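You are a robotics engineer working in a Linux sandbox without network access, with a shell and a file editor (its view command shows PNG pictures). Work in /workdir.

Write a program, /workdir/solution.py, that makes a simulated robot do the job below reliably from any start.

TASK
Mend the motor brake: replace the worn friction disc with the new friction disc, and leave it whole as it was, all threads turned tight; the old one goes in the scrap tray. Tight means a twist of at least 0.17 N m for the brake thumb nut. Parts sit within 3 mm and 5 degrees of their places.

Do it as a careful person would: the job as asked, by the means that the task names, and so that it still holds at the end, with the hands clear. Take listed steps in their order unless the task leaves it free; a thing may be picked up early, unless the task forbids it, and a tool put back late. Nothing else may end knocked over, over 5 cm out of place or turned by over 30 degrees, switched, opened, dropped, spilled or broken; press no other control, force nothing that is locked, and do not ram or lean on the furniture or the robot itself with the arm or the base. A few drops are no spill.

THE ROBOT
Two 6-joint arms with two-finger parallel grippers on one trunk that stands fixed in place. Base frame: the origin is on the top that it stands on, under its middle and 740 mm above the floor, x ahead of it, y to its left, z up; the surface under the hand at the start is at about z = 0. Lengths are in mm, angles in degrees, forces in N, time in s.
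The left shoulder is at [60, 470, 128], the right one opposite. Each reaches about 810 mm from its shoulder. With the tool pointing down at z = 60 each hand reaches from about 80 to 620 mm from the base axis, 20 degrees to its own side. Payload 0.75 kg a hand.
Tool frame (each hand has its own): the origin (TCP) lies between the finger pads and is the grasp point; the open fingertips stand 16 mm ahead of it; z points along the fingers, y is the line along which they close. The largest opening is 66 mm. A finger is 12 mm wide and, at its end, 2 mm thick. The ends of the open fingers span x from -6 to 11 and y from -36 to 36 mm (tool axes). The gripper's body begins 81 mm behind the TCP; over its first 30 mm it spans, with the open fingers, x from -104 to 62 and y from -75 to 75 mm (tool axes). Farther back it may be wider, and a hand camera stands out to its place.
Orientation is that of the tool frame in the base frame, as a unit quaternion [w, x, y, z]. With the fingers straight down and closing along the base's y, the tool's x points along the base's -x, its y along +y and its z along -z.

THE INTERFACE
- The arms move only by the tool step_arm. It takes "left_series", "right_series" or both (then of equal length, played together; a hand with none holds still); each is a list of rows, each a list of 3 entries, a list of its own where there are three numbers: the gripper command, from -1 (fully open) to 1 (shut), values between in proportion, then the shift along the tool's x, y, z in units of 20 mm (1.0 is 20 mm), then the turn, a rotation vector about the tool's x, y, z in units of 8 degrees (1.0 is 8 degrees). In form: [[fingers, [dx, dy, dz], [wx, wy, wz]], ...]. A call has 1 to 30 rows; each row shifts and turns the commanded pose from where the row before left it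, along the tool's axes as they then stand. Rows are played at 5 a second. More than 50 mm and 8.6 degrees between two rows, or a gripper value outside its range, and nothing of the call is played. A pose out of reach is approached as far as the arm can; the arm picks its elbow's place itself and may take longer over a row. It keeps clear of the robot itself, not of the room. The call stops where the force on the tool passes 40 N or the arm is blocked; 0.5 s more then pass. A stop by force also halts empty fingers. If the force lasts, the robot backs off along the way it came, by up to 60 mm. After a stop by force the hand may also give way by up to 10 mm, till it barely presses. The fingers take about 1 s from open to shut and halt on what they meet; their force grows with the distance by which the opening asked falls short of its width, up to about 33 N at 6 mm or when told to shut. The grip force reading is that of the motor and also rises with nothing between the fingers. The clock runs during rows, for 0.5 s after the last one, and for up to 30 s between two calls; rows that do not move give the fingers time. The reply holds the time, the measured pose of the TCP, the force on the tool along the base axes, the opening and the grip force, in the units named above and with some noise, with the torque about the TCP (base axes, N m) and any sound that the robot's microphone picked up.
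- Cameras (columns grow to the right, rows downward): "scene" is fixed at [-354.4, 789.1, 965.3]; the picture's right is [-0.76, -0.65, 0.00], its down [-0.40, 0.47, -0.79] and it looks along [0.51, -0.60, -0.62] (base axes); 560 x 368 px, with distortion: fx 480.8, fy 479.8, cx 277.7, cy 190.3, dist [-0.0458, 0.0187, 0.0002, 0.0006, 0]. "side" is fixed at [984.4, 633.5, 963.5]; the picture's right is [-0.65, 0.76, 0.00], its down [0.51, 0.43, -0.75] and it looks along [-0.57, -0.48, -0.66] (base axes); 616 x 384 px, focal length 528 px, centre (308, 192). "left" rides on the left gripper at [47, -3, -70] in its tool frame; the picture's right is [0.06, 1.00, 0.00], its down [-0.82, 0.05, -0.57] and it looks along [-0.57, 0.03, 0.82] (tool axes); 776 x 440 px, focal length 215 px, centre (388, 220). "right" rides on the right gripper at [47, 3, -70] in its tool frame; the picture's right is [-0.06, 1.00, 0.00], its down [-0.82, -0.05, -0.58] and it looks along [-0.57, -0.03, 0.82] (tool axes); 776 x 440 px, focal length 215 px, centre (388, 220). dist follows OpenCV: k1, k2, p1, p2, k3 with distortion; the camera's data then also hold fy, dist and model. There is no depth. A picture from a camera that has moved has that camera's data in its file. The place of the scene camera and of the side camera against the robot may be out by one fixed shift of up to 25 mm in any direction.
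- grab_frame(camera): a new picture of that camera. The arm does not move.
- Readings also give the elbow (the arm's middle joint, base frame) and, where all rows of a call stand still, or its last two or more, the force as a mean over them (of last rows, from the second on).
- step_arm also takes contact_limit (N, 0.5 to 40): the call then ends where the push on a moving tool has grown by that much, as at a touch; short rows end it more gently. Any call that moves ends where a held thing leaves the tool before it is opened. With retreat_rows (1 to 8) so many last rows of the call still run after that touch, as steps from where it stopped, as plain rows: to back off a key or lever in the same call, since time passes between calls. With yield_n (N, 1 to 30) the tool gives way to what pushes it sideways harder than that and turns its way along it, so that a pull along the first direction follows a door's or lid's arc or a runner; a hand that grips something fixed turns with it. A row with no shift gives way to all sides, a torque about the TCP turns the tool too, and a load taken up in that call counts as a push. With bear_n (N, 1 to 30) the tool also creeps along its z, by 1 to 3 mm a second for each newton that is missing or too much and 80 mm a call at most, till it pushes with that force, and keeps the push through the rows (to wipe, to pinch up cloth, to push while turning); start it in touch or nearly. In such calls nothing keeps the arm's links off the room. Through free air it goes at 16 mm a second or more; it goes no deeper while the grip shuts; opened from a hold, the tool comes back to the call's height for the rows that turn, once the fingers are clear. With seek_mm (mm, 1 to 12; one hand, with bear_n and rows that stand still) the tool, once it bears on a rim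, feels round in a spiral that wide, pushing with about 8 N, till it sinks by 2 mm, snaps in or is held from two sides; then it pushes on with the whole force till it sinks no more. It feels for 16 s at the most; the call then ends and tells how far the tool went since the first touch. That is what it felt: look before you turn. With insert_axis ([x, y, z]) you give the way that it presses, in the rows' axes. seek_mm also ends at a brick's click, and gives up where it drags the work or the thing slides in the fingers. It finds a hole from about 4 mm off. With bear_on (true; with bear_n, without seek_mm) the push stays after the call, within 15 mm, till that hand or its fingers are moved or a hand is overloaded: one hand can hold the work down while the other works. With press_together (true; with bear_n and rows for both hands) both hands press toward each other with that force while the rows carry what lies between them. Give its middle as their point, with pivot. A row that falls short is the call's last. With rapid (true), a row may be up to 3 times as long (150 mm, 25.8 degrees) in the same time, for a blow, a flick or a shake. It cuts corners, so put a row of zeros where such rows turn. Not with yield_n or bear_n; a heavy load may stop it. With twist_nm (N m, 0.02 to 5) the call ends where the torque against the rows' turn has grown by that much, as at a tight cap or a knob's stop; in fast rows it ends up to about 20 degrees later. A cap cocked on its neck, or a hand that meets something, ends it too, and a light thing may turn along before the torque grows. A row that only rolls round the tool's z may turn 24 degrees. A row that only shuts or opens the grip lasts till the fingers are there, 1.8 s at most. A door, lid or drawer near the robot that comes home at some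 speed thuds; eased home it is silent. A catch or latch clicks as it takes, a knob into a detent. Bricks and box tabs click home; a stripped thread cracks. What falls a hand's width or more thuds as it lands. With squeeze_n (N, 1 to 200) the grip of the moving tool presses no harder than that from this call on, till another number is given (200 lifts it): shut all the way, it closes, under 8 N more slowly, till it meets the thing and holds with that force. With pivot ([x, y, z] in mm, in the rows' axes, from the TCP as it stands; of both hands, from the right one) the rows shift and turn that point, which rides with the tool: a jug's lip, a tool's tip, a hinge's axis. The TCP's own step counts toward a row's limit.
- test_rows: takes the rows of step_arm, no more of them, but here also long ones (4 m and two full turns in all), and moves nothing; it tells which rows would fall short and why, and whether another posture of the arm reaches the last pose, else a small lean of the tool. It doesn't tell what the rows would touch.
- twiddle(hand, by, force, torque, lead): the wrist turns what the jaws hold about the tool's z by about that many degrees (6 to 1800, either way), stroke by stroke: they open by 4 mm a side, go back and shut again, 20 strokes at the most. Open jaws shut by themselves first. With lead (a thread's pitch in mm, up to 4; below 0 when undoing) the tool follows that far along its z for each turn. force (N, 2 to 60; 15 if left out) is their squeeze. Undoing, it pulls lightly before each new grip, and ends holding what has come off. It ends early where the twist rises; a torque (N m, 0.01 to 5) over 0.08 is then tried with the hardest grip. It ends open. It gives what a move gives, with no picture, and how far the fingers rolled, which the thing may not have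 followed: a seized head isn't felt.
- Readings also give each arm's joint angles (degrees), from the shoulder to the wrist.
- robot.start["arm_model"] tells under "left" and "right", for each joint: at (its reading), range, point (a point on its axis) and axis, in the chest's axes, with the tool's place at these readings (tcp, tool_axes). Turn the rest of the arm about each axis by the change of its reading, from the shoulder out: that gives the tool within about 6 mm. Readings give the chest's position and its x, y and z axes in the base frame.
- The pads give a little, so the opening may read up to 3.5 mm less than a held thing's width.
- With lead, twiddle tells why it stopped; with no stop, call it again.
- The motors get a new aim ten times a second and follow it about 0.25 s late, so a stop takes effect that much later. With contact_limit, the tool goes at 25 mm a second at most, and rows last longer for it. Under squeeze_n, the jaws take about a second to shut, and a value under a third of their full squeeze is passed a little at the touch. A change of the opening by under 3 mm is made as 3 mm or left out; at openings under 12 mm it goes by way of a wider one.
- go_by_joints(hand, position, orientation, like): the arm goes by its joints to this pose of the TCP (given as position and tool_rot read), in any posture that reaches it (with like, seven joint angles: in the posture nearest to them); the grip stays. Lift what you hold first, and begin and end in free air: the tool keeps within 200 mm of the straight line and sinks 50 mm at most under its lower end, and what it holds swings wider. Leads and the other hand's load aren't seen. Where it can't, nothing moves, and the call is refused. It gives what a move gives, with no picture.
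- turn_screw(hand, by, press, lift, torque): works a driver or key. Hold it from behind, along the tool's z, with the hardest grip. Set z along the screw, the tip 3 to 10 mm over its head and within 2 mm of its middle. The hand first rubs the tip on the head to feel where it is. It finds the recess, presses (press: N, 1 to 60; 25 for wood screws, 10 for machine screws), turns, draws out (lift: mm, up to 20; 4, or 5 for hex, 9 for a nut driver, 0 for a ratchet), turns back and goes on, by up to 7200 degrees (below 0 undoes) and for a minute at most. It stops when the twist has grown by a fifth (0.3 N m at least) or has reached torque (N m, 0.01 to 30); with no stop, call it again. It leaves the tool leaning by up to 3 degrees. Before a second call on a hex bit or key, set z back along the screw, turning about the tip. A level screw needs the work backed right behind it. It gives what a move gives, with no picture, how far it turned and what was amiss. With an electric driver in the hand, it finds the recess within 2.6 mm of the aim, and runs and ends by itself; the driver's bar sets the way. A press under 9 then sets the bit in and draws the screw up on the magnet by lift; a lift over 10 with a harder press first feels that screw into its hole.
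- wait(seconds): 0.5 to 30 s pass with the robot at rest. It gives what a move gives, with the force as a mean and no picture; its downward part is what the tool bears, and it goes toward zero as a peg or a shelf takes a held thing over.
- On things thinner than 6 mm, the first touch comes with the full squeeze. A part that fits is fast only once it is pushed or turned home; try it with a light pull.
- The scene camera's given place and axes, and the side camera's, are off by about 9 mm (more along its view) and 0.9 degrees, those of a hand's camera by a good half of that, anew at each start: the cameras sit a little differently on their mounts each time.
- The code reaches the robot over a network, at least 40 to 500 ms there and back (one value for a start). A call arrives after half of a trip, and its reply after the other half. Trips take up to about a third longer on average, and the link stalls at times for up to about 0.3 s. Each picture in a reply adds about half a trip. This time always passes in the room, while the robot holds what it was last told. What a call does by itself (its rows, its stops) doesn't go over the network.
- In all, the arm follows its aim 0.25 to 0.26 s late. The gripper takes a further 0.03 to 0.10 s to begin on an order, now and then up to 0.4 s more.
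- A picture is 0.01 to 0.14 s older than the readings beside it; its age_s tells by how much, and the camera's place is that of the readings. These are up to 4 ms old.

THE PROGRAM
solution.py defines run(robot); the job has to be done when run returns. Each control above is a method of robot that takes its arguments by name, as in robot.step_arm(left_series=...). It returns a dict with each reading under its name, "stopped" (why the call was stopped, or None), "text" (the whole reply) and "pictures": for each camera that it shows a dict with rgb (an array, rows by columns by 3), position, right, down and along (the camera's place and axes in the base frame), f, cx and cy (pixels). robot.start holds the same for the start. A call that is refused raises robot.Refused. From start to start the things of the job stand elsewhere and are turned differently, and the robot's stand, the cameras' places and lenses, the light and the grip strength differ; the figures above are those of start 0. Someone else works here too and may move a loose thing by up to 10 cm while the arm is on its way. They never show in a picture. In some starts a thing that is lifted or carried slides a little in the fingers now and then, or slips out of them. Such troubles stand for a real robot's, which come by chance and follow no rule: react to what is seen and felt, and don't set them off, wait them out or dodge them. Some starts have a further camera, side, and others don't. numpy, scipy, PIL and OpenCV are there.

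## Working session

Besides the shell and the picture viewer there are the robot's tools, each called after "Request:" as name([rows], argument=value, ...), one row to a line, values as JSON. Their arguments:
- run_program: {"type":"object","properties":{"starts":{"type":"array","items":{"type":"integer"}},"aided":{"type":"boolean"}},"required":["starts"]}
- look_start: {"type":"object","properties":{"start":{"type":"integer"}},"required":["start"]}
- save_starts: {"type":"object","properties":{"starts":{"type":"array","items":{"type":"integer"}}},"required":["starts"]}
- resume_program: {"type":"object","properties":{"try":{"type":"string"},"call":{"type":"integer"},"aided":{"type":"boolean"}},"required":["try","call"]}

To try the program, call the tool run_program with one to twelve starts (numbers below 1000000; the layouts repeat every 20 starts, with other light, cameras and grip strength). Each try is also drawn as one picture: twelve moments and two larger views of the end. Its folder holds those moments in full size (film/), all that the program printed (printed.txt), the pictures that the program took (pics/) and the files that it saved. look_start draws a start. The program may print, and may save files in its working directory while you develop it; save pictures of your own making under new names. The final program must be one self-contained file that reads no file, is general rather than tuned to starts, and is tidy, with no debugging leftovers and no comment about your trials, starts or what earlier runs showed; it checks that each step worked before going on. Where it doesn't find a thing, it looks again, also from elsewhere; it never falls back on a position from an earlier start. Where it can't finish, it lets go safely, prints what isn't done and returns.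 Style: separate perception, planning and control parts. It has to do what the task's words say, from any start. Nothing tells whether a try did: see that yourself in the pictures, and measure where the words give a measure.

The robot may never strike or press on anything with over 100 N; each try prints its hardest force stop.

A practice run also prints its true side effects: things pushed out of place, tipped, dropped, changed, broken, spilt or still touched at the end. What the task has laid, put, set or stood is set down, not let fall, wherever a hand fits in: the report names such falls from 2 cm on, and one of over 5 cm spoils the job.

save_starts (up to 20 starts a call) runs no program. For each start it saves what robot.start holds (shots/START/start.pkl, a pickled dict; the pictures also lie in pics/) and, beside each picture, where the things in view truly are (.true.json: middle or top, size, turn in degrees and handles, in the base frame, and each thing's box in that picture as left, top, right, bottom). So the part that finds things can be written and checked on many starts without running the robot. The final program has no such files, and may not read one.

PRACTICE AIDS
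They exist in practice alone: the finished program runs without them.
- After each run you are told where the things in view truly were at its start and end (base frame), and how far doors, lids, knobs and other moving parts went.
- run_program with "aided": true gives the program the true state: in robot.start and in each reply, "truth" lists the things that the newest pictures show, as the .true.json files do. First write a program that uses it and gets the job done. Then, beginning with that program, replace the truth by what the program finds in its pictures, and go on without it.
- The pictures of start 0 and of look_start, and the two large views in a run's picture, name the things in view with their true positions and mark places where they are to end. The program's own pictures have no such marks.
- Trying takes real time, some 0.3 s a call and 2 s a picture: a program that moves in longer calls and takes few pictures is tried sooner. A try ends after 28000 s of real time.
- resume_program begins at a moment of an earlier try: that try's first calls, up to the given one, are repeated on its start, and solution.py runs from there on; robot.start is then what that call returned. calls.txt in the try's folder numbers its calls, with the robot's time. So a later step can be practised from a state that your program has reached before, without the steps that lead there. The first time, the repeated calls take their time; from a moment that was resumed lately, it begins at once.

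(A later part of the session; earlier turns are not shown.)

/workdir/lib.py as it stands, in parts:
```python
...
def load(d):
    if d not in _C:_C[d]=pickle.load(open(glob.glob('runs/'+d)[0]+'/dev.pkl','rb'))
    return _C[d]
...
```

```bash
cd /workdir && cat src/z_dev.py src/x_drop.py src/x_res.py; cat res.py ev.sh sm.sh mo.py lib.py ed.py; ls runs
```

```text
# ---- development hooks
import pickle,os,traceback,copy,base64,time
np.set_printoptions(precision=2,suppress=True,linewidth=220)
DEV=dict(n=0,calls=0,t=0,truth=None,pics=[],mov=[],job=None,last=None,marks={})
NOTES=open('notes.txt','w')
def note(*a):
    print('%d|%.0f'%(DEV['calls'],DEV['t']),*[('%.2f'%x if isinstance(x,(float,np.floating)) else x) for x in a],file=NOTES,flush=True)
def show(solids,pose,picture):
    if picture.idx<0:return
    rows=picture.edges(solids,pose);u,_=picture.trace(rows,pose);DEV['pics'][picture.idx]['fits'].append((u[picture.clear(u)].astype(np.float32),pose))
def mark(tag):
    note('MARK',tag,'cpu %.0f'%time.process_time())
    j=DEV['job'];s=j.scene
    DEV['marks'][DEV['calls']]=(tag,copy.deepcopy(dict(state=s.alignment.state,cov=s.alignment.covariance,tray=s.tray,table=s.table,covered=s.covered,arms=[{k:v for k,v in a.__dict__.items() if k not in('robot','alignment','chain','held')} for a in j.arms],held=[a.held and a.held.name for a in j.arms],parts=[(p.place,p.pose,p.lift,p.tipped) for p in s.parts])))
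def restore(j,st):
    s=j.scene;s.alignment.state,s.alignment.covariance,s.tray,s.table=st['state'],st['cov'],st['tray'],st['table']
    for a,d,h in zip(j.arms,st['arms'],st['held']):a.__dict__.update(d);a.held=next((p for p in s.parts if p.name==h),None)
    for p,(pl,po,li,*t) in zip(s.parts,st['parts']):p.place,p.pose,p.lift,p.tipped=pl,po,li,(t or [0])[0]
    s.covered=st.get('covered',~(st['table']['left']|st['table']['right']));j.surveyed=True
class Spy:
    def __init__(s,r):s.r=r;s.start=r.start;s.Refused=r.Refused
    def __getattr__(s,n):
        def f(**k):
            o=getattr(s.r,n)(**k);DEV['calls']+=1;DEV['t']=o.get('time_s',DEV['t']);DEV['truth']=o.get('truth',DEV['truth'])
            if n=='grab_frame':
                p=o['pictures'][k['camera']];DEV['pics'].append(dict(call=DEV['calls'],hand=k['camera'],png=cv2.imencode('.png',p['rgb'])[1],fits=[],truth=o.get('truth')))
            else:
                if o['stopped']:note('STOPPED',o['stopped'])
                for l in o['text'].split('\n'):
                    if any(w in l.lower() for w in('sound','heard','click','thud','crack')):note('TEXT',l)
            return o
        return f
_pinit=Picture.__init__
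def _pi(s,*a,**k):_pinit(s,*a,**k);s.idx=len(DEV['pics'])-1
Picture.__init__=_pi
_apic=Arm.picture
def _ap(s,*a):
    p=_apic(s,*a);DEV['pics'][-1].update(tool=s.tool,mount=s.mount,width=s.width,gains=s.gains,joints=s.joints,brake=s.alignment.brake,held=s.held and s.held.name,hold=s.hold);note('pic',p.idx,s.hand,s.tool[:3,3]);return p
Arm.picture=_ap
_jinit=Job.__init__
def _ji(s,r):_jinit(s,r);DEV['job']=s
Job.__init__=_ji
MAIN=run
def run(robot):
    try:MAIN(Spy(robot))
    except Exception:
        note(traceback.format_exc());print(traceback.format_exc()[-600:])
    finally:
        pickle.dump(dict(pics=DEV['pics'],marks=DEV['marks'],model=robot.start.get('arm_model'),chest=robot.start.get('chest position')),open('dev.pkl','wb'))

import random
TRIES=4
INJ=dict(part=None,left=0,done=set(),phase=0,p=1.)
_grip=Job.grip
def _g(s,arm,part):
    _grip(s,arm,part);key=(part.name,s.scene.worn.place=='tray')
    INJ['part']=None
    if key not in INJ['done'] and not part.tipped:INJ['part'],INJ['left'],INJ['key']=part,(random.uniform(15,300) if random.random()<INJ['p'] else 1e9),key
Job.grip=_g
_follow=Arm.follow;_go=Arm.go;_play=Arm.play
def _g2(s,*a,**k):
    INJ['go']=True
    try:_go(s,*a,**k)
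    finally:INJ['go']=False
Arm.go=_g2
def _p(s,steps,**k):
    if INJ.get('go') and s.held is not None and s.held is INJ['part']:
        for i,(f,st) in enumerate(steps):
            INJ['left']-=norm(st[:3])
            if INJ['left']<0:
                INJ['done'].add(INJ['key']);INJ['part']=None;f=max(-1,1-2*(s.held.width+5)/OPEN);name=s.held.name
                steps=steps[:i]+[(f,t) for _,t in (steps[i:i+2]+[(0,STILL)])[:2]]+[(f,STILL)]+[(1.,STILL)]*6
                try:_play(s,steps)
                finally:note('INJECTED',name,s.tool[:3,3]-s.alignment.brake[:3,3])
                return
    _play(s,steps,**k)
Arm.play=_p
def MAIN(robot):
    random.seed(int(robot.start['left_position'][0]*1000+robot.start['right_position'][1]*77)+SEED)
    j=Job(robot)
    if not j.attempt(j.survey):return
    ok=True
    for w,r,p in j.steps():
        if not ok and r==j.refit and p is not j.scene.new:break
        if not j.attempt(r,p):
            ok=False;note('GONE',p.name);print('GONE',p.name);j.attempt(j.recover)
            if p.place=='hand':j.holder(p).open(OPEN)
            p.place='gone'
    j.attempt(j.stand_clear)
SEED=1

def MAIN(robot):
    import zlib
    st,model,chest=pickle.loads(zlib.decompress(base64.b85decode('c%1Fn2~<-@+XrxDao_7!x2C?fqCyOW-DR$#Mn$MtHw20S0s(<wNDy#CTR>=9v|bgrx+}O_q2f9bY1P-I)>^Ap>w?vSTEJba^4;7?aHsY=@A;N<{=effVU|13Ja^{aIZ3shn-WyZ%47;}Z?H?yDRnB|&?-(J8=ou<3Dam*(pY_rE=sA@DwBCb!w{`1OcR%&)9S-?{2bn3C${7bb>hNVlR3PPRT}SIE0oXRhx7J6wS1bS@oGDRUAQheUS;ZH9pS-e&SbSVhFZONKR>@ARRZxpA1fUnn(3WX`uVKK6Jkr~nhuvI?3_BAZngd`d1aH!w0XBd{$ZP&aLL=abHf(hp+}3uwO!mL#vdxSUJrJCL_@CS-~IRRf6|K8)4$3HsUY*3kM?sId7u1NHfY=8$})1{&QA5yovpZGD+XL5^R?X8pmV#YOloZ`(k`6iKmID^h2af0VVXo<ZL6+hnv1$#^-O%4r1R=#nf>b4v9fB^^ZbQ<RkO&*bzivLPtnndUp0QTDQh};XH9m)FZTq{(DMg^B&Xx(lY>5A`_KgP%bg)#e7z@=csY63Z*I4cI%IW^;H_4Ze@7o(xFEVCJsvpn?p66Lx}^7(Z|d*KA>RkBv2J{RA6@Qsr}v$LTq<kmIeNz83_5QE8_!2I>dK0<vx(c}+@{yte@(5wp3}oRo{&{5XZOu~=S#9QXTD2Z;xyX5r+bq7l2kgg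)r_7uI*lQ2)2>V(GAWE6somc3Vbzm9s=mqZA3yF(x}BNjIc9$XEq&DE(U!t3B)37);lfdi>A1@I6aTy)O=EaAKNs_OHpZe}ojul(kedaQmkk?C7Z`m;9Xq~|hPU7^#2w8dhcm2)?npL}d8dc2ZLm3<E<7<|)`hL{<gS(DkA(&G=sO8tw!CWypwqhl;`noUDp}a!_Rzz*yXm&8ttK=ZoJ+VlX&pMZpGXdDX8CO6$BXl8|Jk?Vc<ubl@>^_Hk!+u_Uc85#RJnIkMA^sF!m{1By>EA?Pu=H__)S`$oYUxL{M4x>Jy_zqCA7zly@65R^>bKkP3YGx;=bsqB&UZxnm+pJcyefHh+{yj!F2Sz5t|JUL+Qp6cK_P0W%-=7pUv;XqXFW0H<U*&wItbOy6@`J?D13Ru96K+55*?Ypp*2W+c|$SW!}cb(vv}S{+(aT1L8~j#N5ubO1B?KB8umi8*-F1SSN2?^?n}NdvWB1W54n=_|);c0|skon-aEO${Od0_iuMH%jeJL`Ked1@#-B}Jh#jKW#rPNx#6R~2_vfB2XBoU*pIecxN%hD>Aqw~Z})}`E_5Q_q_5G9JmX0pWJRubY(Ag*Y8;B@d#|LYPQHKp$@1ysH~nSFZ|Muj*4u1-O66?5v`%67@1X<BXWB_NKkLW5INoJHw}S<FS!B-o^OM((|BC9H7svdtX9>BpV#oO6OXKLd#j|G}OH8L{PVc;!@@@{v&MBTO8L*fBaG)~cz}6f(HANqCqQhsjzl`mNZ9h#H*JsdDwqAOD!|vayH7uV+U$FT-&1K^y-5QuU%{z}o4h=Hec;(Y+g;$?yrgWw&A|8+E(semmy>sXOV_nuznd5-APe&dmZPfugcCXz*HugHTepl!M5}C>NU*ExOKZLJh>oe;FTQB#9vitXAyG>#~KWfb87i}KzhG*N|-E~IN(|tylcgtK!`c2u~stFtD6<y`@I=^itA>>p-M$=Q&?HhkNS5Qp#e88B@DXXY+2;1+*9__^aryJxT?uVUE*!ui-^I37dq<zHhU&V5k&!*=2E$zj|8`t6F;onI#v3pSZSqDdsmJNRQ){Nz9x~;1$$uG;F^e7o}{^5KNGN|yO{i-q<>0^Gr$Sab>{hr~-_TTC4Y(Mnd&DLl6O}1VZEMWI<r#YV+%=5c-i;Wl4ctKvqg+-*u*QKTVs73T&<7I6(+U_IckDtx)yuX<|>K0tjDJ`3%yRqk4BY*aMIsNS^alcD9vHjQh{ycF%xGZDqbL1hmUidxi{`H;6^4Z@!zX*Re-jc-NIktnh5s&iaE8qL$Fzvpq!LA9d3utt4?Sd9`EnQ%KewN*1&okPJJzwTqvHhMrp6$P3o@_rfSjg6=cMrB+>i1>$&&HMIGdzaP&;JP<ugA#VlP7!JAz`JBRz6vCirkyk_JLQ_4syhkJ+BKIvghZ#YwUS8H|7)Z`O^G6+wcARu>IF!58DsPDz-jbY+>u=h>_ht*-@6ykF(hP7F}iIWj^TLOnU7E@mt!Xy#Dr$q<fWz_<opjDMx%>TPxGW=V#dh_B`v7_M`ZG=`e}y_lbdQ|2-gVKXjPS*5|sdY`sW&u=|&{o8@yrBAegB@7Q?p53Wx*zi9;#UzoN!)4TuGH>RzRt@y_DP8H7>Ru#nRB^yq<seY)f<z6g()-JJ3doCkYV|=;ai|tx)udjdBP7Kpdrwolz@us7WZHy{H_nL?o`L?MggxuI*9qRP_F=g`Wjw$_S=G8nd00000000000000000000000000000000000000000000000000000000000000000000000000000000000000000000000000000000$O?Vw2YOvErMXGhY+E!i1$106i*UR9C^Y%Wqd=~k(sg=&F9W(pQ%=_Pt6aWAK0000000000000000000000000000000000000000000000000000000000000000000000000000000000000000000000000000{y*b&e5ihI>jUgBgRN2<o4^P2_EUI!gRNQ_7tR}OV^k43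;Ugg`T*dp;5{fl3;k?>bUB|~NjaS#p;D__}KDB&oeQeWtb+b(G)HeD*wsmP8O6uK<Tvl0CPUZ}q>d|bBnpz#-KVtvw%cSYh+4^#!eB+Af?>2Q0rSaYcTE8dJ)DqN;4Sm|QY%rc)8=kbZXpow|Ur`u%y{ep!nv#%Vf6A4sc}f+;G$}(Jtx6dl6&G1!q`&-`+v1zyCG^)E=gA?7rDWDkKWiW7ToPe2DuP=-G^uHi>7~SJ(e7(g`<0L^r{KjOZOS7@j|jrGoOZp-)DI?Skl+1^uSBc1l9nIU?v{R|oXSNJZx^Xughm^tdQF@*X=0RZEUgzVFex>ER#LHdZJkCtL0?n%u0h#FckPeRNi8-hE~R{C{^VJAyNOZZIyJAb#AK+Gpwq<1tAraLVg4qGij!zH6D95vd(%>on3hFXFNsdAlBiWN;ldXo%@VQ7RHoBtVtR_-!Zfk5LR;Yq@tOpcBq~7?CtSu<6RT1t=(R$HCQc<REuAV!$B&7&v9i)d#i~LQyd+LC4>zetebYrlgw9dAC{3J~B+$v-L+b7zarShP${i$5?(R~zVAjYqYKT^&6B@~+GA9R#OzPs|YWnc-6hCBgxw)z7pDE*}>q%u|69<W-lho;1J<F-kz)>c3b{1;cHBBGR=2l|fyi6B1_Y#tz(ps+U>?(C-<<Xj`IGscp7a5}x<`wAbDRmPr<m@J8Q3<mU+6t3#luJDwBp%LE7YB*E)G~@HCR8)g6sV`EsjJ+>)X2qIE|mq>*G5IEU&xNLTqZR|DR&anBbUjga!a$9^5e=T<LYS&!qd}({V8*@G=DBfj^ag~q+(8G&o!t{k|`_f0&@1@VrgYglAD{5C3C+Q(j;8kT>es;T;!(wI0_S$o73d!AtugADh%Z$%uGm=-0j)?suSg6YV7FhBxjj&H-#*&O>u+-i83ZeScFQ6POpuVC_^>+XREeLf+R(vi7;KoLmbo5$xWPcm|B&flRTGc8Cy4|yf}M2YoSaMgSRXz_Fu4rxxLfN1(wp_;QDHnQX6jCQ~L1w|5MwpHp|Fso*cE=lS6i9md}yM!@k_eA7(ZEGTF;`@$&h7$)iHJy-U1zJJxMt?6n|^Ynd~GtJBiv(6&?UIriW+k6+`1H@|gaQT<^h^iOi5Uu#_{xfnLDU4GyOa(2kWG)a5}7x;7I$e%wgCH%$ocWw<RA=_$4UC2JTk_0+e+_xE~<%WFL{=IqAR5aD0EHG{0Rx<j_N4<yMET^At*DL3I^Og@@8)Z~%4YS{Ir2TEv>=S#w>vr=GFXOr82ETOA5H6<i`Lb0Vn;1iCZFlT0%>LZnbza|A&ptLPA>s9}9m{oPemg6csDJ8nZt}XbH#(R0xuUG{l7_b>btmlG-@fI&KD!ex%sE=OBaLs-e^RC<e=oZ(+c*ilf>fBF)b(^)Wuhu3MtD}Mtqrvk!jv&eEkB1>H#S&Dc<`As*}yjH=6-&DL#hPge?C^i^}OqP6n<};-Xn+O(}h+ByI74rPFLeCJMzaTAw}x-<ipIcQ;|QFQmeN6uk`uxGNrllQwfI#a+2h+`?x#hr2Ed(tqbI9$klDivjxqUk#<={?_Rvu$Qa9IPh6t^fcTd8DQ$cDGCeA@=~Q{Hl-zF>ls`7n-}qLytU+W{qAD)r@1xC$@^(D`%O-NDbBllNYhOl_zbmYqrn*e~d-b~T$vFjAbb3^e_bSUtX7JAs-P+}m;Soz#<(Dld%g*JF34K(@m{}B(n|afn4%)7Ea*w-AbMD-F^n-mF$+uDLo|gHR(b`2SqvBq-!7Q)lyoKABDrFU<^NA6q_wvfg%m+Px8F05;?5!8hVCr55JMsC(tNVyIPfco?^q>W|+}2gb(!c(yuyqv<OxayN9@cK^=hVupqVBqhzmny5G|44G`L4V5${c3Kl1-XMV=FJl5o6e2YxcCtr-94zKG~8IN5AN|s#&kJ&&fx9(%yFw+N--(7Hs?8<*jy=dSFcvel4x|^tiE{Za8dLJa_G0n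)ChCNU!K+M7)48hFdeQbMArld+D*W-Q1oQmlLZl{lEI_#ygZ9c@m7=$@w0|LzdCwy^55F>&H{CR!>R~{Z-EDA8Ow&Lf<#v5O#3;$$WtOiyici+!4=8>Je}5SJ*M_x_{wb!ustu$D7Cc1uD2<sbT=?AV2jdWA0l&f6#IBl*(T@=r}uz2OYWGN&Jw>s!u1cf04VJU*vA=sN?qPQAZ{f>zvJR@mEed&rUc_&o_Dg4gQ*QPWAEU)%Uj(dw+Xc-rt_4uZ}M4{q1V{!_}#JnCjQJco=haa%FFCSE<Jv&N(vioFg|)%5=_gd&4=$jZMkzt&TaSBc&<b!XZQc`g4vGJLgm%pZ*i)9Cwx{=NivBE^l?t5u5z8gN`|s&QAX`2OVBL?#(a8aP6Vt4SpWL#RvOW1^06|p6OrMbLFZroVIdpPU91|sc&|N{#(ula4sXi8)EO$PkiC3BWrrxl=i)@blOu+^$#NkcB)P3(6WJjwz{k$NkhKsJ7Q}Lmzvah(Z8)JJ-ni8`I7zR#PdMMp`KoGWJcFNWzvNSM$M?tuR9E0MSs0Ac2!l-aN(V&c$odLoL;b9-{kw&32*nfiF@;mvuv(Kbh$Nvleoy!uV%R$Grqg?Yw)5m-0aSU^ZK2;M<cQxe{c9DfIF)15;@r0JY)TvuV=`ADhVG~OeQ`4@yp~$O7h#~oxHo|AmM)heC#>9ef0bEpzW$T%W1FrYr5QZEMW0XR#5YiLOn%2O+CZAZt?6@`x86OU}pn$Mok&6>$W$4aoI*XW!`>inN1nZFN<5+BI`13KJv&1bnO7n*xMm?t?-^*mN#g$!;;nXH{XNBtK3&p<J0dZw+wE@wMzbLSNb0_$kdj5FD;yVnLaSi4AwU+Bi&QqpFMHpu(x{8s=ur$!VlY4%ATk<(e3e0wSVkXMz^I%nk)*wOdGD(1nw?SaJzDiTQY<QFYXwURh5!U15R{Jxz}g~HKxRB>)oiu4Y7Ni`r*J)<kOk0LiG`s>2YqNy|=WCqz+keI9vaACjs@`H@`Z%Z}!g&s#8u1CeecEb>(Ds^u%%P*Rp<kmBH3@*f;$oV`ywX>+54fC2@Kk@24`@#VfTs@dq1q=bCb`%s*v-(&`w=&tLuZk#^<85?$4qodL4D@tnDwTH2YbQx~PIdCbXDEOShKd2Uvk3)>#evwEu>RR6?~!K-`K6l}zv3kzuabyDa0(f)J&FIN97)P8e7JAYdhXD%m}c9#0EvB&N%zBhq;QxKAabv`z9YxIWtmxAS5S%Nj#g=&@KU-tvcvyhi}F<cm0RZb4%IrI!E&Z-V6-0q3~U%Zwxms3kSOFoC+sO6g1Y>*{?sV|3;`;~pjo{+$|3)%9gkl*_?1shPFbnDvFa*{S@amn3Xv#NuweKD`LV~&<Hms3kSOK?fUoVkT(n!PdDJJX)*YVpCx|Jh(qJYL!RPa%khql!0u@%gi0S07o`FjL5^xtv<sS%UNIx2es_A<f?y?0)NtqCLgK{&BD!Y6><cyVd@vcdnB1&SU2!cDq&`?C_;_J6d<ra^`YsX=e$peUblWzfqbu2HW&#Hs5e`(|;UnjhTH^lIGQ0Sc^+YPuG#9pH~OFV)pLoRLHEkoLbshf>S<;ENs@X<r{-dbhLI>8+`w1uqx9J2Z<`J>UBRHEb?trO9<OBv){}-E2~-n000000000000000000000000000000000000000000000000000000000000000000000000000000000000000000000000000000030O}vf|)lcE=4Yo0=2pw<wX06om!MweK^L=c8w<tSE!O6C){H1>H2@3LA$|c377Lyd*5T)=b{6VWr0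)GfHwHA6k@V}ncu~22O(<<X4Ri;asu4YtSv@%g}<}WI-bgY%R)IarEsg+sv7qOJHlyVW=b60r7bvbisNNP=Og(%}SQE@s;l$@Vsj49*T7vrGkLwKe7#R&hVdR$_JiGtHFGq;Psazt>HRmV7pe+ct?Z2qDj^jz-=HgXdM7qHFzWn%II!9rFY|4{rxsJ48G|5F@Jn53;TDJsD-$5*nepcT(WNv`LwkS}gb738ALz;nT2Ghdv<tG!>S{+r(P{FAJ+JMNBEkkZP&l0aiy1wEA%(@9<L=a+liwwa^b9jzeU+%8{l@9oH{le#UC?QL{ZLDQz!?tH#SI|V7Pk`DS~ZAW2_wG(2Z!d2odGZ~e^Mi&;()^dEMIVod3&0kb3$tpuVokkNAqD)d%XULKd1vQVZAi9#>KaEYB$tF=<Y93ud%<-^lbKB}t1+9)!FYJn_NVT}pqCco*WhDkT=&-P1{BJ0@j&gQqt8>fwPAwF+(|ZcKsZiWj3N9$awDSfDz4nQFP!-*UUFZMsE{m2u3$c2W7;D~Q#+tX-8>&CK%`#|A+F}ku`|fj_Brbs6eWT`vd5cYaN9@3=wI$}>kur1d<XO*MTzlF)cH}T~b%HHhM5<`dXES^yu?q712BUun+d{=}R*)-uFRUWJANofd>~DILk~#-{f{%nN$kl)$cPdT~P>?ezrX5z_+<WYwVee(t6MF9(aVV`qqoBh=eNR;8J!aLD&icQ5tWJo6e#-f+%H22exuqN3kIm4sxuW}9maq1>B`q=Lq(*mTIgcLrEGyNU>RDEjOj~^FBQ|tf%ciQ{eC8NfwYlx<BGc<%$Q#+Qz`VuBnG=)2OaBX{?A3|')))
    start=dict(robot.start);start.update(arm_model=model);start['chest position']=chest
    start['pictures']={h:dict(position=[0,0,0],right=[1,0,0],down=[0,1,0],along=[0,0,1]) for h in('left','right')}
    for a in st['arms']:
        h=a['hand']
        for k,v in (('position',a['reading'][:3,3]),('tool_rot',np.roll(Rotation.from_matrix(a['reading'][:3,:3]).as_quat(),1)),('ft_force',a['force']),('ft_torque',a['torque']),('width',a['width']),('joint angles',np.insert(a['joints'],2,0))):start.setdefault(h+'_'+k,v)
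    start.setdefault('stopped',None);start.setdefault('text','')
    robot.start=start;j=Job(robot);restore(j,st);s=j.scene;DEV['calls']=501
    for a in j.arms:
        if a.held and a.width<a.held.width-9:a.held.place,a.held.pose='lost',levelled(a.tool@a.hold);a.held=None
    j.recover()
    for a in j.arms:j.rest(a);s.see_table(a,a.picture())
    j.attempt(j.refit,s.nuts[0])
# usage: res.py RUN_startS call [code for remaining steps]  -> writes src/x_res.py
import sys,pickle,base64,zlib,glob,numpy as np
d=glob.glob('runs/'+sys.argv[1])[0];D=pickle.load(open(d+'/dev.pkl','rb'));call=int(sys.argv[2]);tag,st=D['marks'][call];print(tag)
if st['table']['left'].shape!=(155,280):st['table']={h:np.zeros((155,280),bool) for h in('left','right')};st['covered']=np.ones((155,280),bool)
b=base64.b85encode(zlib.compress(pickle.dumps((st,D['model'],D['chest'])))).decode()
open('src/x_res.py','w').write(f'''
def MAIN(robot):
    import zlib
    st,model,chest=pickle.loads(zlib.decompress(base64.b85decode({b!r})))
    start=dict(robot.start);start.update(arm_model=model);start['chest position']=chest
    start['pictures']={{h:dict(position=[0,0,0],right=[1,0,0],down=[0,1,0],along=[0,0,1]) for h in('left','right')}}
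    for a in st['arms']:
        h=a['hand']
        for k,v in (('position',a['reading'][:3,3]),('tool_rot',np.roll(Rotation.from_matrix(a['reading'][:3,:3]).as_quat(),1)),('ft_force',a['force']),('ft_torque',a['torque']),('width',a['width']),('joint angles',np.insert(a['joints'],2,0))):start.setdefault(h+'_'+k,v)
    start.setdefault('stopped',None);start.setdefault('text','')
    robot.start=start;j=Job(robot);restore(j,st);s=j.scene;DEV['calls']={call}
    for a in j.arms:
        if a.held and a.width<a.held.width-9:a.held.place,a.held.pose='lost',levelled(a.tool@a.hold);a.held=None
'''+''.join('    '+l+'\n' for l in sys.argv[3].split(';;')))
#!/bin/bash
# ev.sh RUN_startS : compact event list
grep "INJECTED\|TROUBLE\|GONE\|[0-9] match\|MARK [^t]\|TEXT.*thud" runs/$1/notes.txt | awk '{ if ($2=="match"){q=0;for(i=3;i<=NF;i++) if($i ~ /^[01]\.[0-9][0-9]$/){q=$i;break}; if(q<0.56) next}; print}' | sed 's/thumb nut/nut/; s/  */ /g; s/(the readings.*//; s/ cpu.*//' | cut -c1-120
#!/bin/bash
for d in /workdir/runs/$1_*; do echo == $(basename $d); grep  "TROUBLE\|STOPPED\|TEXT\|Error\|twists\|tight \|check\|fast" $d/notes.txt | grep -v "MARK\|heard: pop" | cut -c1-150; tail -1 $d/notes.txt | cut -c1-100; done
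import cv2,numpy as np,pickle,sys,glob
# usage: mo.py run[_start] idx,.. [k] [x,y,w,h flipped] [cols] [nofit]
a=sys.argv[1].split('_');d=sorted(glob.glob(f'runs/{int(a[0]):03d}_'+(f'start{a[1]}' if len(a)>1 else '*')))[0];L=pickle.load(open(d+'/dev.pkl','rb'))['pics']
k=float(sys.argv[3]) if len(sys.argv)>3 else 1;x,y,w,h=eval(sys.argv[4]) if len(sys.argv)>4 else (0,0,776,440);cols=int(sys.argv[5]) if len(sys.argv)>5 else 2
o=[]
for i in eval('['+sys.argv[2]+']'):
    im=cv2.imdecode(L[i]['png'],1)[::-1,::-1,::-1][y:y+h,x:x+w];im=cv2.resize((255*(im/255.)**.8).astype(np.uint8),None,fx=k,fy=k,interpolation=cv2.INTER_CUBIC)
    for (u,_),c in zip(L[i]['fits'] if len(sys.argv)<7 else [],[(0,0,255),(255,0,255),(0,255,255),(255,255,0)]*9):
        for p in u:cv2.circle(im,tuple(np.round(((np.array([775-x,439-y])-p+.5)*k-.5)*16).astype(int)),14,c,-1,cv2.LINE_AA,4)
    cv2.putText(im,f'{i}',(4,16),0,.55,(0,255,255),1);o.append(im)
while len(o)%cols:o.append(o[0]*0)
cv2.imwrite('v/a.png',np.vstack([np.hstack(o[i:i+cols]) for i in range(0,len(o),cols)]))
import pickle,glob,numpy as np,cv2,re
src=''.join(open('src/'+f).read() for f in 'a_geom.py b_models.py c_see.py c_scene.py d_plan.py'.split())
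def note(*a):pass
def show(*a):pass
exec(src)
np.set_printoptions(precision=2,suppress=True,linewidth=200)
_C={}
def load(d):
    if d not in _C:_C[d]=pickle.load(open(glob.glob('runs/'+d)[0]+'/dev.pkl','rb'))
    return _C[d]
_F={}
def intr(d,hand):
    import json
    if (d,hand) not in _F:
        f=sorted(glob.glob('runs/'+d+f'/pics/*{hand}.json'))
        _F[d,hand]=json.load(open(f[0]))
    return _F[d,hand]
def pic(d,i):
    r=load(d)['pics'][i];j=intr(d,r['hand'])
    p=Picture(dict(rgb=cv2.imdecode(r['png'],1),f=j['f'],cx=j['cx'],cy=j['cy']),r['gains']);p.blank_fingers(r['mount'],r['width']);return p,r
def matches(d,name,kind='match'):
    "picture index and fit number of first fit of a part"
    out=[];idx=None;n=0
    for l in open('runs/'+d+'/notes.txt'):
        w=l.split()
        if len(w)>2 and w[1]=='pic':idx=int(w[2]);seen=False
        elif len(w)>2 and w[1]==kind and l.split(' ',2)[2].startswith(name) and not seen:out.append(idx);seen=True
    return out
def vis(p,sets,k=3,box=None):
    im=np.clip(255*(np.clip(p.image,0,255)/255)**.8,0,255).astype(np.uint8)[...,::-1]
    us=[p.trace(p.edges(s,pose),pose)[0] for s,pose in sets]
    c=us[0].mean(0).astype(int) if box is None else np.array(box[:2]);h=80 if box is None else box[2]
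    im=cv2.copyMakeBorder(im,h,h,h,h,0)[c[1]:c[1]+2*h,c[0]:c[0]+2*h];im=cv2.resize(im,None,fx=k,fy=k,interpolation=cv2.INTER_CUBIC)
    for u,col in zip(us,[(0,0,255),(255,0,255),(0,255,255)]*5):
        for q in u:cv2.circle(im,tuple(np.round(((q-c+h+.5)*k-.5)*16).astype(int)),14,col,-1,cv2.LINE_AA,4)
    return im[::-1,::-1]
def sheet(o,cols=3,f='v/a.png'):
    o=list(o)
    while len(o)%cols:o.append(o[0]*0)
    cv2.imwrite(f,np.vstack([np.hstack(o[i:i+cols]) for i in range(0,len(o),cols)]))
def sub(f,a,b,n=1):
    s=open('src/'+f).read();assert a in s,(f,a);open('src/'+f,'w').write(s.replace(a,b) if n==0 else s.replace(a,b,n))
def rep(f,a,z,b):
    s=open('src/'+f).read();i=s.index(a);j=s.index(z,i) if z else len(s);open('src/'+f,'w').write(s[:i]+b+s[j:])
002_start0
003_start0
004_start0
005_start0
006_start0
007_start0
008_start0
009_start0
010_start0
010_start21
010_start42
010_start63
011_start63
012_start63
013_start0
013_start27
014_start21
014_start25
014_start26
014_start27
014_start36
014_start39
015_start21
015_start25
015_start26
015_start27
015_start36
015_start39
016_start21
017_start40
017_start42
017_start47
017_start50
017_start52
017_start59
```

```bash
cd /workdir && ./ev.sh 017_start50 | head -30; awk -F'|' '$1>=100 && $1<=124' runs/017_start50/notes.txt | grep -v "  match" | cut -c1-170; ls runs/017_start50; sed -n 118,123p runs/017_start50/calls.txt | cut -c1-300
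```

```text
22|34 match new disc 0.95 0 [298.19 141.62 8.86 0. 0. 58.55]
22|34 MARK survey
34|55 INJECTED fan [ 55.26 -64.87 188.79]
34|55 TROUBLE the fan has left the fingers
60|92 TROUBLE the fan was not found
87|128 TROUBLE the fan was not found
112|162 TROUBLE the fan was not found
112|162 GONE fan
118|168 MARK recover
121|175 TROUBLE the right arm was stopped: stopped in row 17 (right hand): the force on the tool passed its limit at 40 
122|176 TEXT heard: thud, thud
214|370 TEXT heard: thud
214|370 INJECTED left nut [ -71.04 -107.11 175.86]
214|370 TROUBLE the left nut has left the fingers
222|380 match left nut 0.66 -90 [ 23.77 -51.08 2.82 0. 0. 29.24]
225|387 match left nut 0.87 -90 [ 26.1 -54.89 1.86 0. 0. 104.1 ]
227|392 match left nut 0.79 90 [ 24.51 -56.55 -2.29 0. 0. 102.89]
227|392 TROUBLE the left nut lies another way up than it seemed
243|424 match left nut 0.64 -90 [ 28.06 -54.02 0.64 0. 0. 12.27]
243|424 TROUBLE the left nut lies another way up than it seemed
243|424 GONE left nut
250|433 MARK recover
352|657 TEXT heard: thud, thud
352|657 INJECTED right nut [-112.15 -75.44 180.08]
352|657 TROUBLE the right nut has left the fingers
363|671 match right nut 0.82 -90 [ 22.89 -59.72 2.85 0. 0. -14.81]
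363|671 match right nut 0.88 180 [ 70.74 -64.2 0.33 0. 0. -0.05]
367|681 match right nut 0.86 180 [ 66.68 -61.69 -2.01 0. 0. -0.06]
369|684 match right nut 0.86 180 [ 67.24 -60.53 -0.55 0. 0. -0.07]
415|770 TROUBLE the right nut did not come to stand upright
101|147 pic 33 right [ 306.97 -331.29  300.31]
101|147 match fan 0.26 0 [247.97 -79.25   1.94   0.     0.     0.  ]
101|147 match fan 0.19 0 [441.6  370.17   1.93   0.     0.    -0.  ]
101|147 match fan 0.42 0 [ 300.14 -328.91    3.74    0.      0.      0.  ]
101|147 match fan 0.00 0 False
101|147 match fan 0.17 0 [243.8  -13.06   2.54   0.     0.    -0.  ]
101|147 match fan 0.00 0 False
104|152 pic 34 left [309.92 330.02 302.45]
104|152 match fan 0.37 0 [ 489.37 -127.54   -2.13    0.      0.      0.02]
104|152 match fan 0.25 0 [259.06 158.05   1.34   0.     0.     0.24]
104|152 match fan 0.24 0 [321.8  135.3    0.51   0.     0.     0.  ]
104|152 match fan 0.00 0 False
106|154 pic 35 right [ 226.19 -320.51  301.07]
106|154 match fan 0.28 0 [242.94 -77.34   1.99   0.     0.     0.  ]
106|154 match fan 0.28 0 [459.86 324.46  -0.13   0.     0.    -0.01]
106|154 match fan 0.44 0 [ 417.73 -277.95    1.32    0.      0.      0.  ]
106|154 match fan 0.12 0 [246.04 -11.4    2.53   0.     0.    -0.  ]
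106|154 match fan 0.00 0 False
106|154 match fan 0.00 0 False
107|154 pic 36 left [225.07 317.8  300.97]
107|154 match fan 0.25 0 [294.73 157.28   1.05   0.     0.    -0.12]
107|154 match fan 0.00 0 False
107|154 match fan 0.00 0 False
107|154 match fan 0.00 0 False
109|157 pic 37 right [ 126.25 -258.83  290.54]
109|157 match fan 0.16 0 [24.61 11.99  2.05  0.    0.    0.  ]
109|157 match fan 0.00 0 False
109|157 match fan 0.28 0 [ 114.09 -212.33    2.52    0.      0.      0.  ]
109|157 match fan 0.00 0 False
112|162 pic 38 left [124.89 261.45 291.13]
112|162 match fan 0.30 0 [276.37 140.23   3.73   0.     0.     0.01]
112|162 match fan 0.00 0 False
112|162 match fan 0.00 0 False
112|162 match fan 0.19 0 [411.54  91.07  -0.86   0.     0.    -1.47]
112|162 match fan 0.00 0 False
112|162 match fan 0.00 0 False
112|162 TROUBLE the fan was not found
112|162 MARK trouble cpu 14
112|162 GONE fan
118|168 MARK recover  cpu 14
120|170 pic 39 right [ 223.89 -319.96  301.99]
121|175 STOPPED stopped in row 17 (right hand): the force on the tool passed its limit at 40 N (the readings are from after the stop); the commanded pose is now the measu
121|175 TROUBLE the right arm was stopped: stopped in row 17 (right hand): the force on the tool passed its limit at 40 N (the readings are from after the stop); the comm
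121|175 MARK trouble cpu 14
122|176 TEXT heard: thud, thud
calls.txt
dev.pkl
film
film.png
notes.txt
pics
printed.txt
solution.py
118 168.3 s go_by_joints
119 170.3 s step_arm
120 170.5 s grab_frame
121 174.8 s step_arm
122 175.9 s step_arm
123 176.9 s step_arm
```

```bash
cd /workdir && for s in 52 47; do echo == $s; ./ev.sh 017_start$s; done
```

```text
== 52
13|27 match new disc 0.98 0 [232.78 244.56 8.04 0. 0. 20.02]
13|27 MARK survey
32|61 INJECTED fan [ 5.81 147.14 186.07]
32|61 TROUBLE the fan has left the fingers
40|73 match fan 0.96 0 [251.52 402.26 1.15 0. 0. -0. ]
49|86 match fan 0.83 0 [252.98 399.74 2.01 0. 0. -0.8 ]
51|89 match fan 0.78 0 [254.14 398.99 1.49 0. 0. -1.17]
68|122 match fan 0.86 0 [408.79 -57.78 -0.97 0. 0. -81.16]
68|122 MARK set_aside fan
150|313 INJECTED left nut [-34.11 91.63 176.18]
150|313 TROUBLE the left nut has left the fingers
160|327 match left nut 0.75 90 [265.81 148.69 0.33 0. 0. -13.63]
163|334 match left nut 0.79 -90 [263.55 143.82 -3.16 0. 0. -11. ]
163|334 TROUBLE the left nut lies another way up than it seemed
174|355 match left nut 0.85 -90 [263.62 143.61 -3.46 0. 0. -8.67]
176|358 match left nut 0.81 -90 [263.99 142.06 -2.87 0. 0. -8.41]
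208|421 match left nut 1.00 0 [ 67.76 178.1 4. 0. 0. 60.78]
212|430 match left nut 1.00 0 [ 68.68 178.23 1.97 0. 0. 60.79]
214|433 match left nut 0.92 0 [ 68.11 178.37 3.8 0. 0. 60.78]
228|459 match left nut 0.89 0 [ 68.84 236.25 0.41 0. 0. 61.41]
228|459 MARK set_aside left nut
311|653 TEXT heard: thud
311|653 INJECTED right nut [-53.98 67.11 175.2 ]
311|653 TROUBLE the right nut has left the fingers
322|668 match right nut 1.00 0 [ 85.7 228.19 1.65 0. 0. -0. ]
326|675 match right nut 0.97 0 [ 84.25 225.23 5.61 0. 0. -0. ]
328|678 match right nut 0.95 0 [ 83.93 224.41 4.26 0. 0. -0. ]
341|704 match right nut 0.87 0 [ 99.78 163.2 -0.58 0. 0. -73.75]
341|704 MARK set_aside right nut
351|726 TROUBLE the magnet has left the fingers
374|766 TEXT heard: thud
374|766 INJECTED magnet [ 4.39 126.64 187.41]
374|766 TROUBLE the magnet has left the fingers
400|806 TROUBLE the magnet was not found
425|845 TROUBLE the magnet was not found
425|845 GONE magnet
431|852 MARK recover
446|882 INJECTED armature [ 9.89 190.67 174.8 ]
446|882 TROUBLE the armature has left the fingers
454|893 match armature 0.91 0 [241.18 205.12 4.89 15.34 0.14 16.67]
454|893 match armature 0.56 0 [538.67 149.87 2.27 0. 0. 38.23]
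457|900 match armature 0.88 0 [238.89 205.38 11.24 15. -0.15 16.87]
459|903 match armature 0.85 0 [239.19 205.19 13.29 16.21 -2.3 16.36]
466|916 TROUBLE the armature has left the fingers
474|927 match armature 0.85 0 [254.45 180.24 2.03 0. 0. 150.29]
477|934 match armature 0.82 0 [253.42 179.01 0.5 0. 0. 150.72]
479|937 match armature 0.74 0 [253.42 177.91 0.6 1.91 -6.26 150.55]
493|964 match armature 0.87 0 [271.61 423.63 -2.02 0. 0. 14.47]
493|964 MARK set_aside armature
506|993 INJECTED worn disc [ 0.36 1.52 113.23]
506|993 TROUBLE the worn disc has left the fingers
538|1054 match worn disc 0.84 0 [ 241.38 -198.45 3.29 0. 0. -40.15]
538|1054 MARK scrap worn disc
541|1064 TROUBLE the new disc is not where it was
550|1078 match new disc 1.00 0 [192.3 346.65 -0.75 0. 0. 46.51]
550|1078 match new disc 0.64 0 [384.09 200.8 6.28 0. 0. 3.86]
552|1082 match new disc 0.99 0 [192.7 344.56 -1.44 0. 0. 46.66]
554|1084 match new disc 0.93 0 [192.58 344.08 -0.9 0. 0. 46.72]
559|1098 TEXT heard: thud
559|1098 INJECTED new disc [-20.43 145.7 175.11]
559|1098 TROUBLE the new disc has left the fingers
567|1110 match new disc 1.00 0 [126.07 206.92 -0.53 0. 0. 24.84]
569|1114 match new disc 0.99 0 [124.14 204.37 -1.32 0. 0. 26.13]
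571|1117 match new disc 0.98 0 [123.54 203.95 -0.54 0. 0. 25.91]
599|1163 MARK refit new disc
600|1169 MARK stand_clear
== 47
13|25 match new disc 0.99 0 [204.71 297.18 7.08 0. 0. 12.48]
13|25 MARK survey
30|55 TEXT heard: thud
30|55 INJECTED fan [ 50.33 264.85 187.24]
30|55 TROUBLE the fan has left the fingers
38|63 match fan 0.85 0 [271.74 362.4 2.55 0. 0. -0.01]
41|70 match fan 0.76 0 [272.61 361.34 3.82 0. 0. 0.01]
43|72 match fan 0.85 0 [272.97 361.46 3.11 0. 0. -0.14]
58|99 match fan 0.85 0 [266.9 487.34 1.49 0. 0. 106.77]
58|99 MARK set_aside fan
142|279 TEXT heard: thud
142|279 INJECTED left nut [ 25.49 161.64 176.87]
142|279 TROUBLE the left nut has left the fingers
150|289 match left nut 0.79 -90 [230.71 219.69 0.45 0. 0. -89.76]
150|289 match left nut 0.88 -90 [226.06 324.09 1.75 0. 0. -31.11]
153|296 TROUBLE the left nut is not where it was
162|311 match left nut 0.74 90 [230.56 219.93 -0.65 0. 0. -89.57]
162|311 match left nut 0.93 -90 [235.23 305.93 0.67 0. 0. -74.84]
166|320 match left nut 0.66 90 [240.83 307.77 -1.48 0. 0. -60.64]
166|320 TROUBLE the left nut lies another way up than it seemed
179|345 match left nut 0.69 -90 [222.66 322.82 -3.28 0. 0. -0.96]
179|345 TROUBLE the left nut lies another way up than it seemed
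179|345 GONE left nut
186|354 MARK recover
269|538 TEXT heard: thud
269|538 INJECTED right nut [-129.13 133.63 108.28]
269|538 TROUBLE the right nut has left the fingers
278|552 match right nut 0.76 -90 [231.39 219.35 1.23 0. 0. -89.94]
278|552 match right nut 0.72 -90 [224.94 323.83 1.96 0. 0. 0.73]
281|556 match right nut 0.68 90 [231.46 218.81 0.39 0. 0. -89.71]
281|556 TROUBLE the right nut lies another way up than it seemed
292|571 match right nut 0.82 -90 [234.26 218.44 -3.82 0. 0. -88.26]
292|571 TROUBLE the right nut lies another way up than it seemed
303|586 match right nut 0.69 -90 [236.3 218.18 -4.07 0. 0. -87.24]
305|588 match right nut 0.66 -90 [235.39 218.34 -0.52 0. 0. -86.6 ]
308|594 TROUBLE the left arm was stopped: stopped in row 4 (left hand): the force on the tool passed its limit at 40 N 
308|594 GONE right nut
315|604 MARK recover
339|642 INJECTED magnet [ 28.8 -30.15 202.68]
339|642 TROUBLE the magnet has left the fingers
353|665 match magnet 0.94 0 [429.17 113.17 1.47 0. 0. 7.38]
357|672 match magnet 0.97 0 [429.9 111.42 0.67 0. 0. 6.65]
359|674 match magnet 0.96 0 [430.01 111.58 0.88 0. 0. 6.64]
373|699 match magnet 0.97 0 [319.42 259.74 0.75 0. 0. 51.15]
373|699 MARK set_aside magnet
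386|723 INJECTED armature [ 50.47 95.89 173.95]
386|723 TROUBLE the armature has left the fingers
394|734 match armature 0.97 0 [283.06 233.95 0.01 0. 0. 64.04]
397|740 match armature 0.72 0 [283.95 233.15 -1.9 0. 0. 64.31]
399|742 match armature 0.74 0 [283.96 233.46 -0.36 0. 0. 64.4 ]
401|745 TROUBLE the left arm was stopped: stopped in row 3 (left hand): the force on the tool passed its limit at 48 N 
412|761 match armature 0.72 0 [283.44 233.72 -1.08 0. 0. 64.27]
414|763 match armature 0.78 0 [283.86 233.6 -0.54 0. 0. 64.44]
416|766 TROUBLE the left arm was stopped: stopped in row 4 (left hand): the force on the tool passed its limit at 53 N 
427|781 match armature 0.70 0 [283.59 233.33 -0.57 0. 0. 64.41]
429|784 match armature 0.78 0 [283.81 233.48 -0.48 0. 0. 64.44]
446|812 match armature 0.86 0 [342.75 378.93 0.09 0. 0. 11.96]
446|812 MARK set_aside armature
461|842 INJECTED worn disc [ -2.49 -63.94 175.82]
461|842 TROUBLE the worn disc has left the fingers
473|863 match worn disc 1.00 0 [345.62 260.33 0.95 0. 0. -0.03]
475|868 match worn disc 0.87 0 [345.58 267.33 7.63 0. 0. -31.05]
477|872 match worn disc 0.87 0 [346.65 263.26 13.44 0. 0. -31.23]
482|880 TROUBLE the fingers missed the worn disc
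495|900 match worn disc 0.86 0 [346.17 263.17 6.02 0. 0. -31.22]
497|902 match worn disc 0.86 0 [346.57 263.4 13.68 0. 0. -32.73]
501|908 TROUBLE the fingers missed the worn disc
514|928 match worn disc 0.87 0 [346.41 263.24 8.12 0. 0. -52.61]
516|931 match worn disc 0.86 0 [346.41 260.81 13.67 0. 0. -53.72]
522|940 TROUBLE the fingers missed the worn disc
522|940 GONE worn disc
529|950 MARK recover
531|954 match new disc 0.84 0 [217.73 300.01 10.89 -3.78 14.62 14.24]
533|958 match new disc 0.88 0 [217.86 299.96 10.78 -3.71 14.73 13.75]
538|970 TEXT heard: thud, thud, thud
538|970 INJECTED new disc [ 11.73 58.72 174.03]
538|970 TROUBLE the new disc has left the fingers
548|984 match new disc 0.56 0 [377.45 251.9 -12.91 -10.45 49.87 1.08]
551|986 match new disc 1.00 0 [349.48 263.22 3.26 0. 0. 48. ]
553|990 TROUBLE the new disc is not where it was
562|1002 match new disc 0.87 0 [350.6 268.66 3.73 0. 0. 48. ]
562|1002 match new disc 0.90 0 [387.29 259.15 -18.32 22.15 44.85 22.73]
564|1006 TROUBLE the new disc is not where it was
587|1036 match new disc 1.00 0 [349.37 263.53 3.27 0. 0. 12. ]
589|1043 TROUBLE the new disc is not where it was
589|1043 GONE new disc
596|1053 MARK recover
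597|1059 MARK stand_clear
```

```bash
cd /workdir && python3 mo.py 17_50 39,40,41,38 1 0,0,776,440 2 nofit; python3 - <<'E'
from lib import *
for i in (38,39,40):
    r=load('017_start50')['pics'][i]
    print(i,r['call'],r['hand'],r['tool'][:3,3])
    for t in r['truth'] or []:print('   ',t.get('name'),t.get('middle') or t.get('top'),t.get('size'),t.get('turn'))
E
cat runs/017_start50/printed.txt | tail -20
```

```text
38 112 left [124.89 261.45 291.13]
    new friction disc None [52.0, 52.0, 9.0] None
    brake armature None [101.0, 58.0, 8.0] None
    brake magnet None [99.0, 58.0, 26.0] None
    brake thumb nut None [24.0, 24.0, 14.0] None
    white brake fan None [104.0, 104.0, 32.0] None
    worn friction disc None [52.0, 52.0, 9.0] None
    scrap [295.0, -300.0, 5.0] [148.0, 108.0] None
    scrap tray None [160.0, 120.0, 35.0] None
    brake leaflet None [420.0, 193.0, 265.0] None
39 120 right [ 223.89 -319.96  301.99]
    new friction disc None [52.0, 52.0, 9.0] None
    brake armature None [101.0, 58.0, 8.0] None
    brake magnet None [99.0, 58.0, 26.0] None
    brake thumb nut None [24.0, 24.0, 14.0] None
    brake thumb nut None [24.0, 24.0, 14.0] None
    white brake fan None [104.0, 104.0, 32.0] None
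    worn friction disc None [52.0, 52.0, 9.0] None
    scrap [295.0, -300.0, 5.0] [148.0, 108.0] None
    scrap tray None [160.0, 120.0, 35.0] None
    brake leaflet None [420.0, 193.0, 265.0] None
40 129 right [ 226.24 -318.8   299.62]
    new friction disc None [52.0, 52.0, 9.0] None
    brake armature None [101.0, 58.0, 8.0] None
    brake magnet None [99.0, 58.0, 26.0] None
    brake thumb nut None [24.0, 24.0, 14.0] None
    brake thumb nut None [24.0, 24.0, 14.0] None
    white brake fan None [104.0, 104.0, 32.0] None
    worn friction disc None [52.0, 52.0, 9.0] None
    scrap [295.0, -300.0, 5.0] [148.0, 108.0] None
    scrap tray None [160.0, 120.0, 35.0] None
    brake leaflet None [420.0, 193.0, 265.0] None
Trouble: the fan has left the fingers.
Trouble: the fan was not found.
Trouble: the fan was not found.
Trouble: the fan was not found.
GONE fan
Trouble: the right arm was stopped: stopped in row 17 (right hand): the force on the tool passed its limit at 40 N (the readings are from after the stop); the commanded pose is now the measured one.
Trouble: the left thumb nut has left the fingers.
Trouble: the left thumb nut lies another way up than it seemed.
Trouble: the left thumb nut lies another way up than it seemed.
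GONE left thumb nut
Trouble: the right thumb nut has left the fingers.
Trouble: the right thumb nut did not come to stand upright.
Trouble: the magnet has left the fingers.
Trouble: the armature has left the fingers.
Trouble: no arm reaches the armature.
Trouble: no arm reaches the armature.
Trouble: no arm reaches the armature.
GONE armature
Trouble: the worn disc has left the fingers.
Trouble: the new disc has left the fingers.
```

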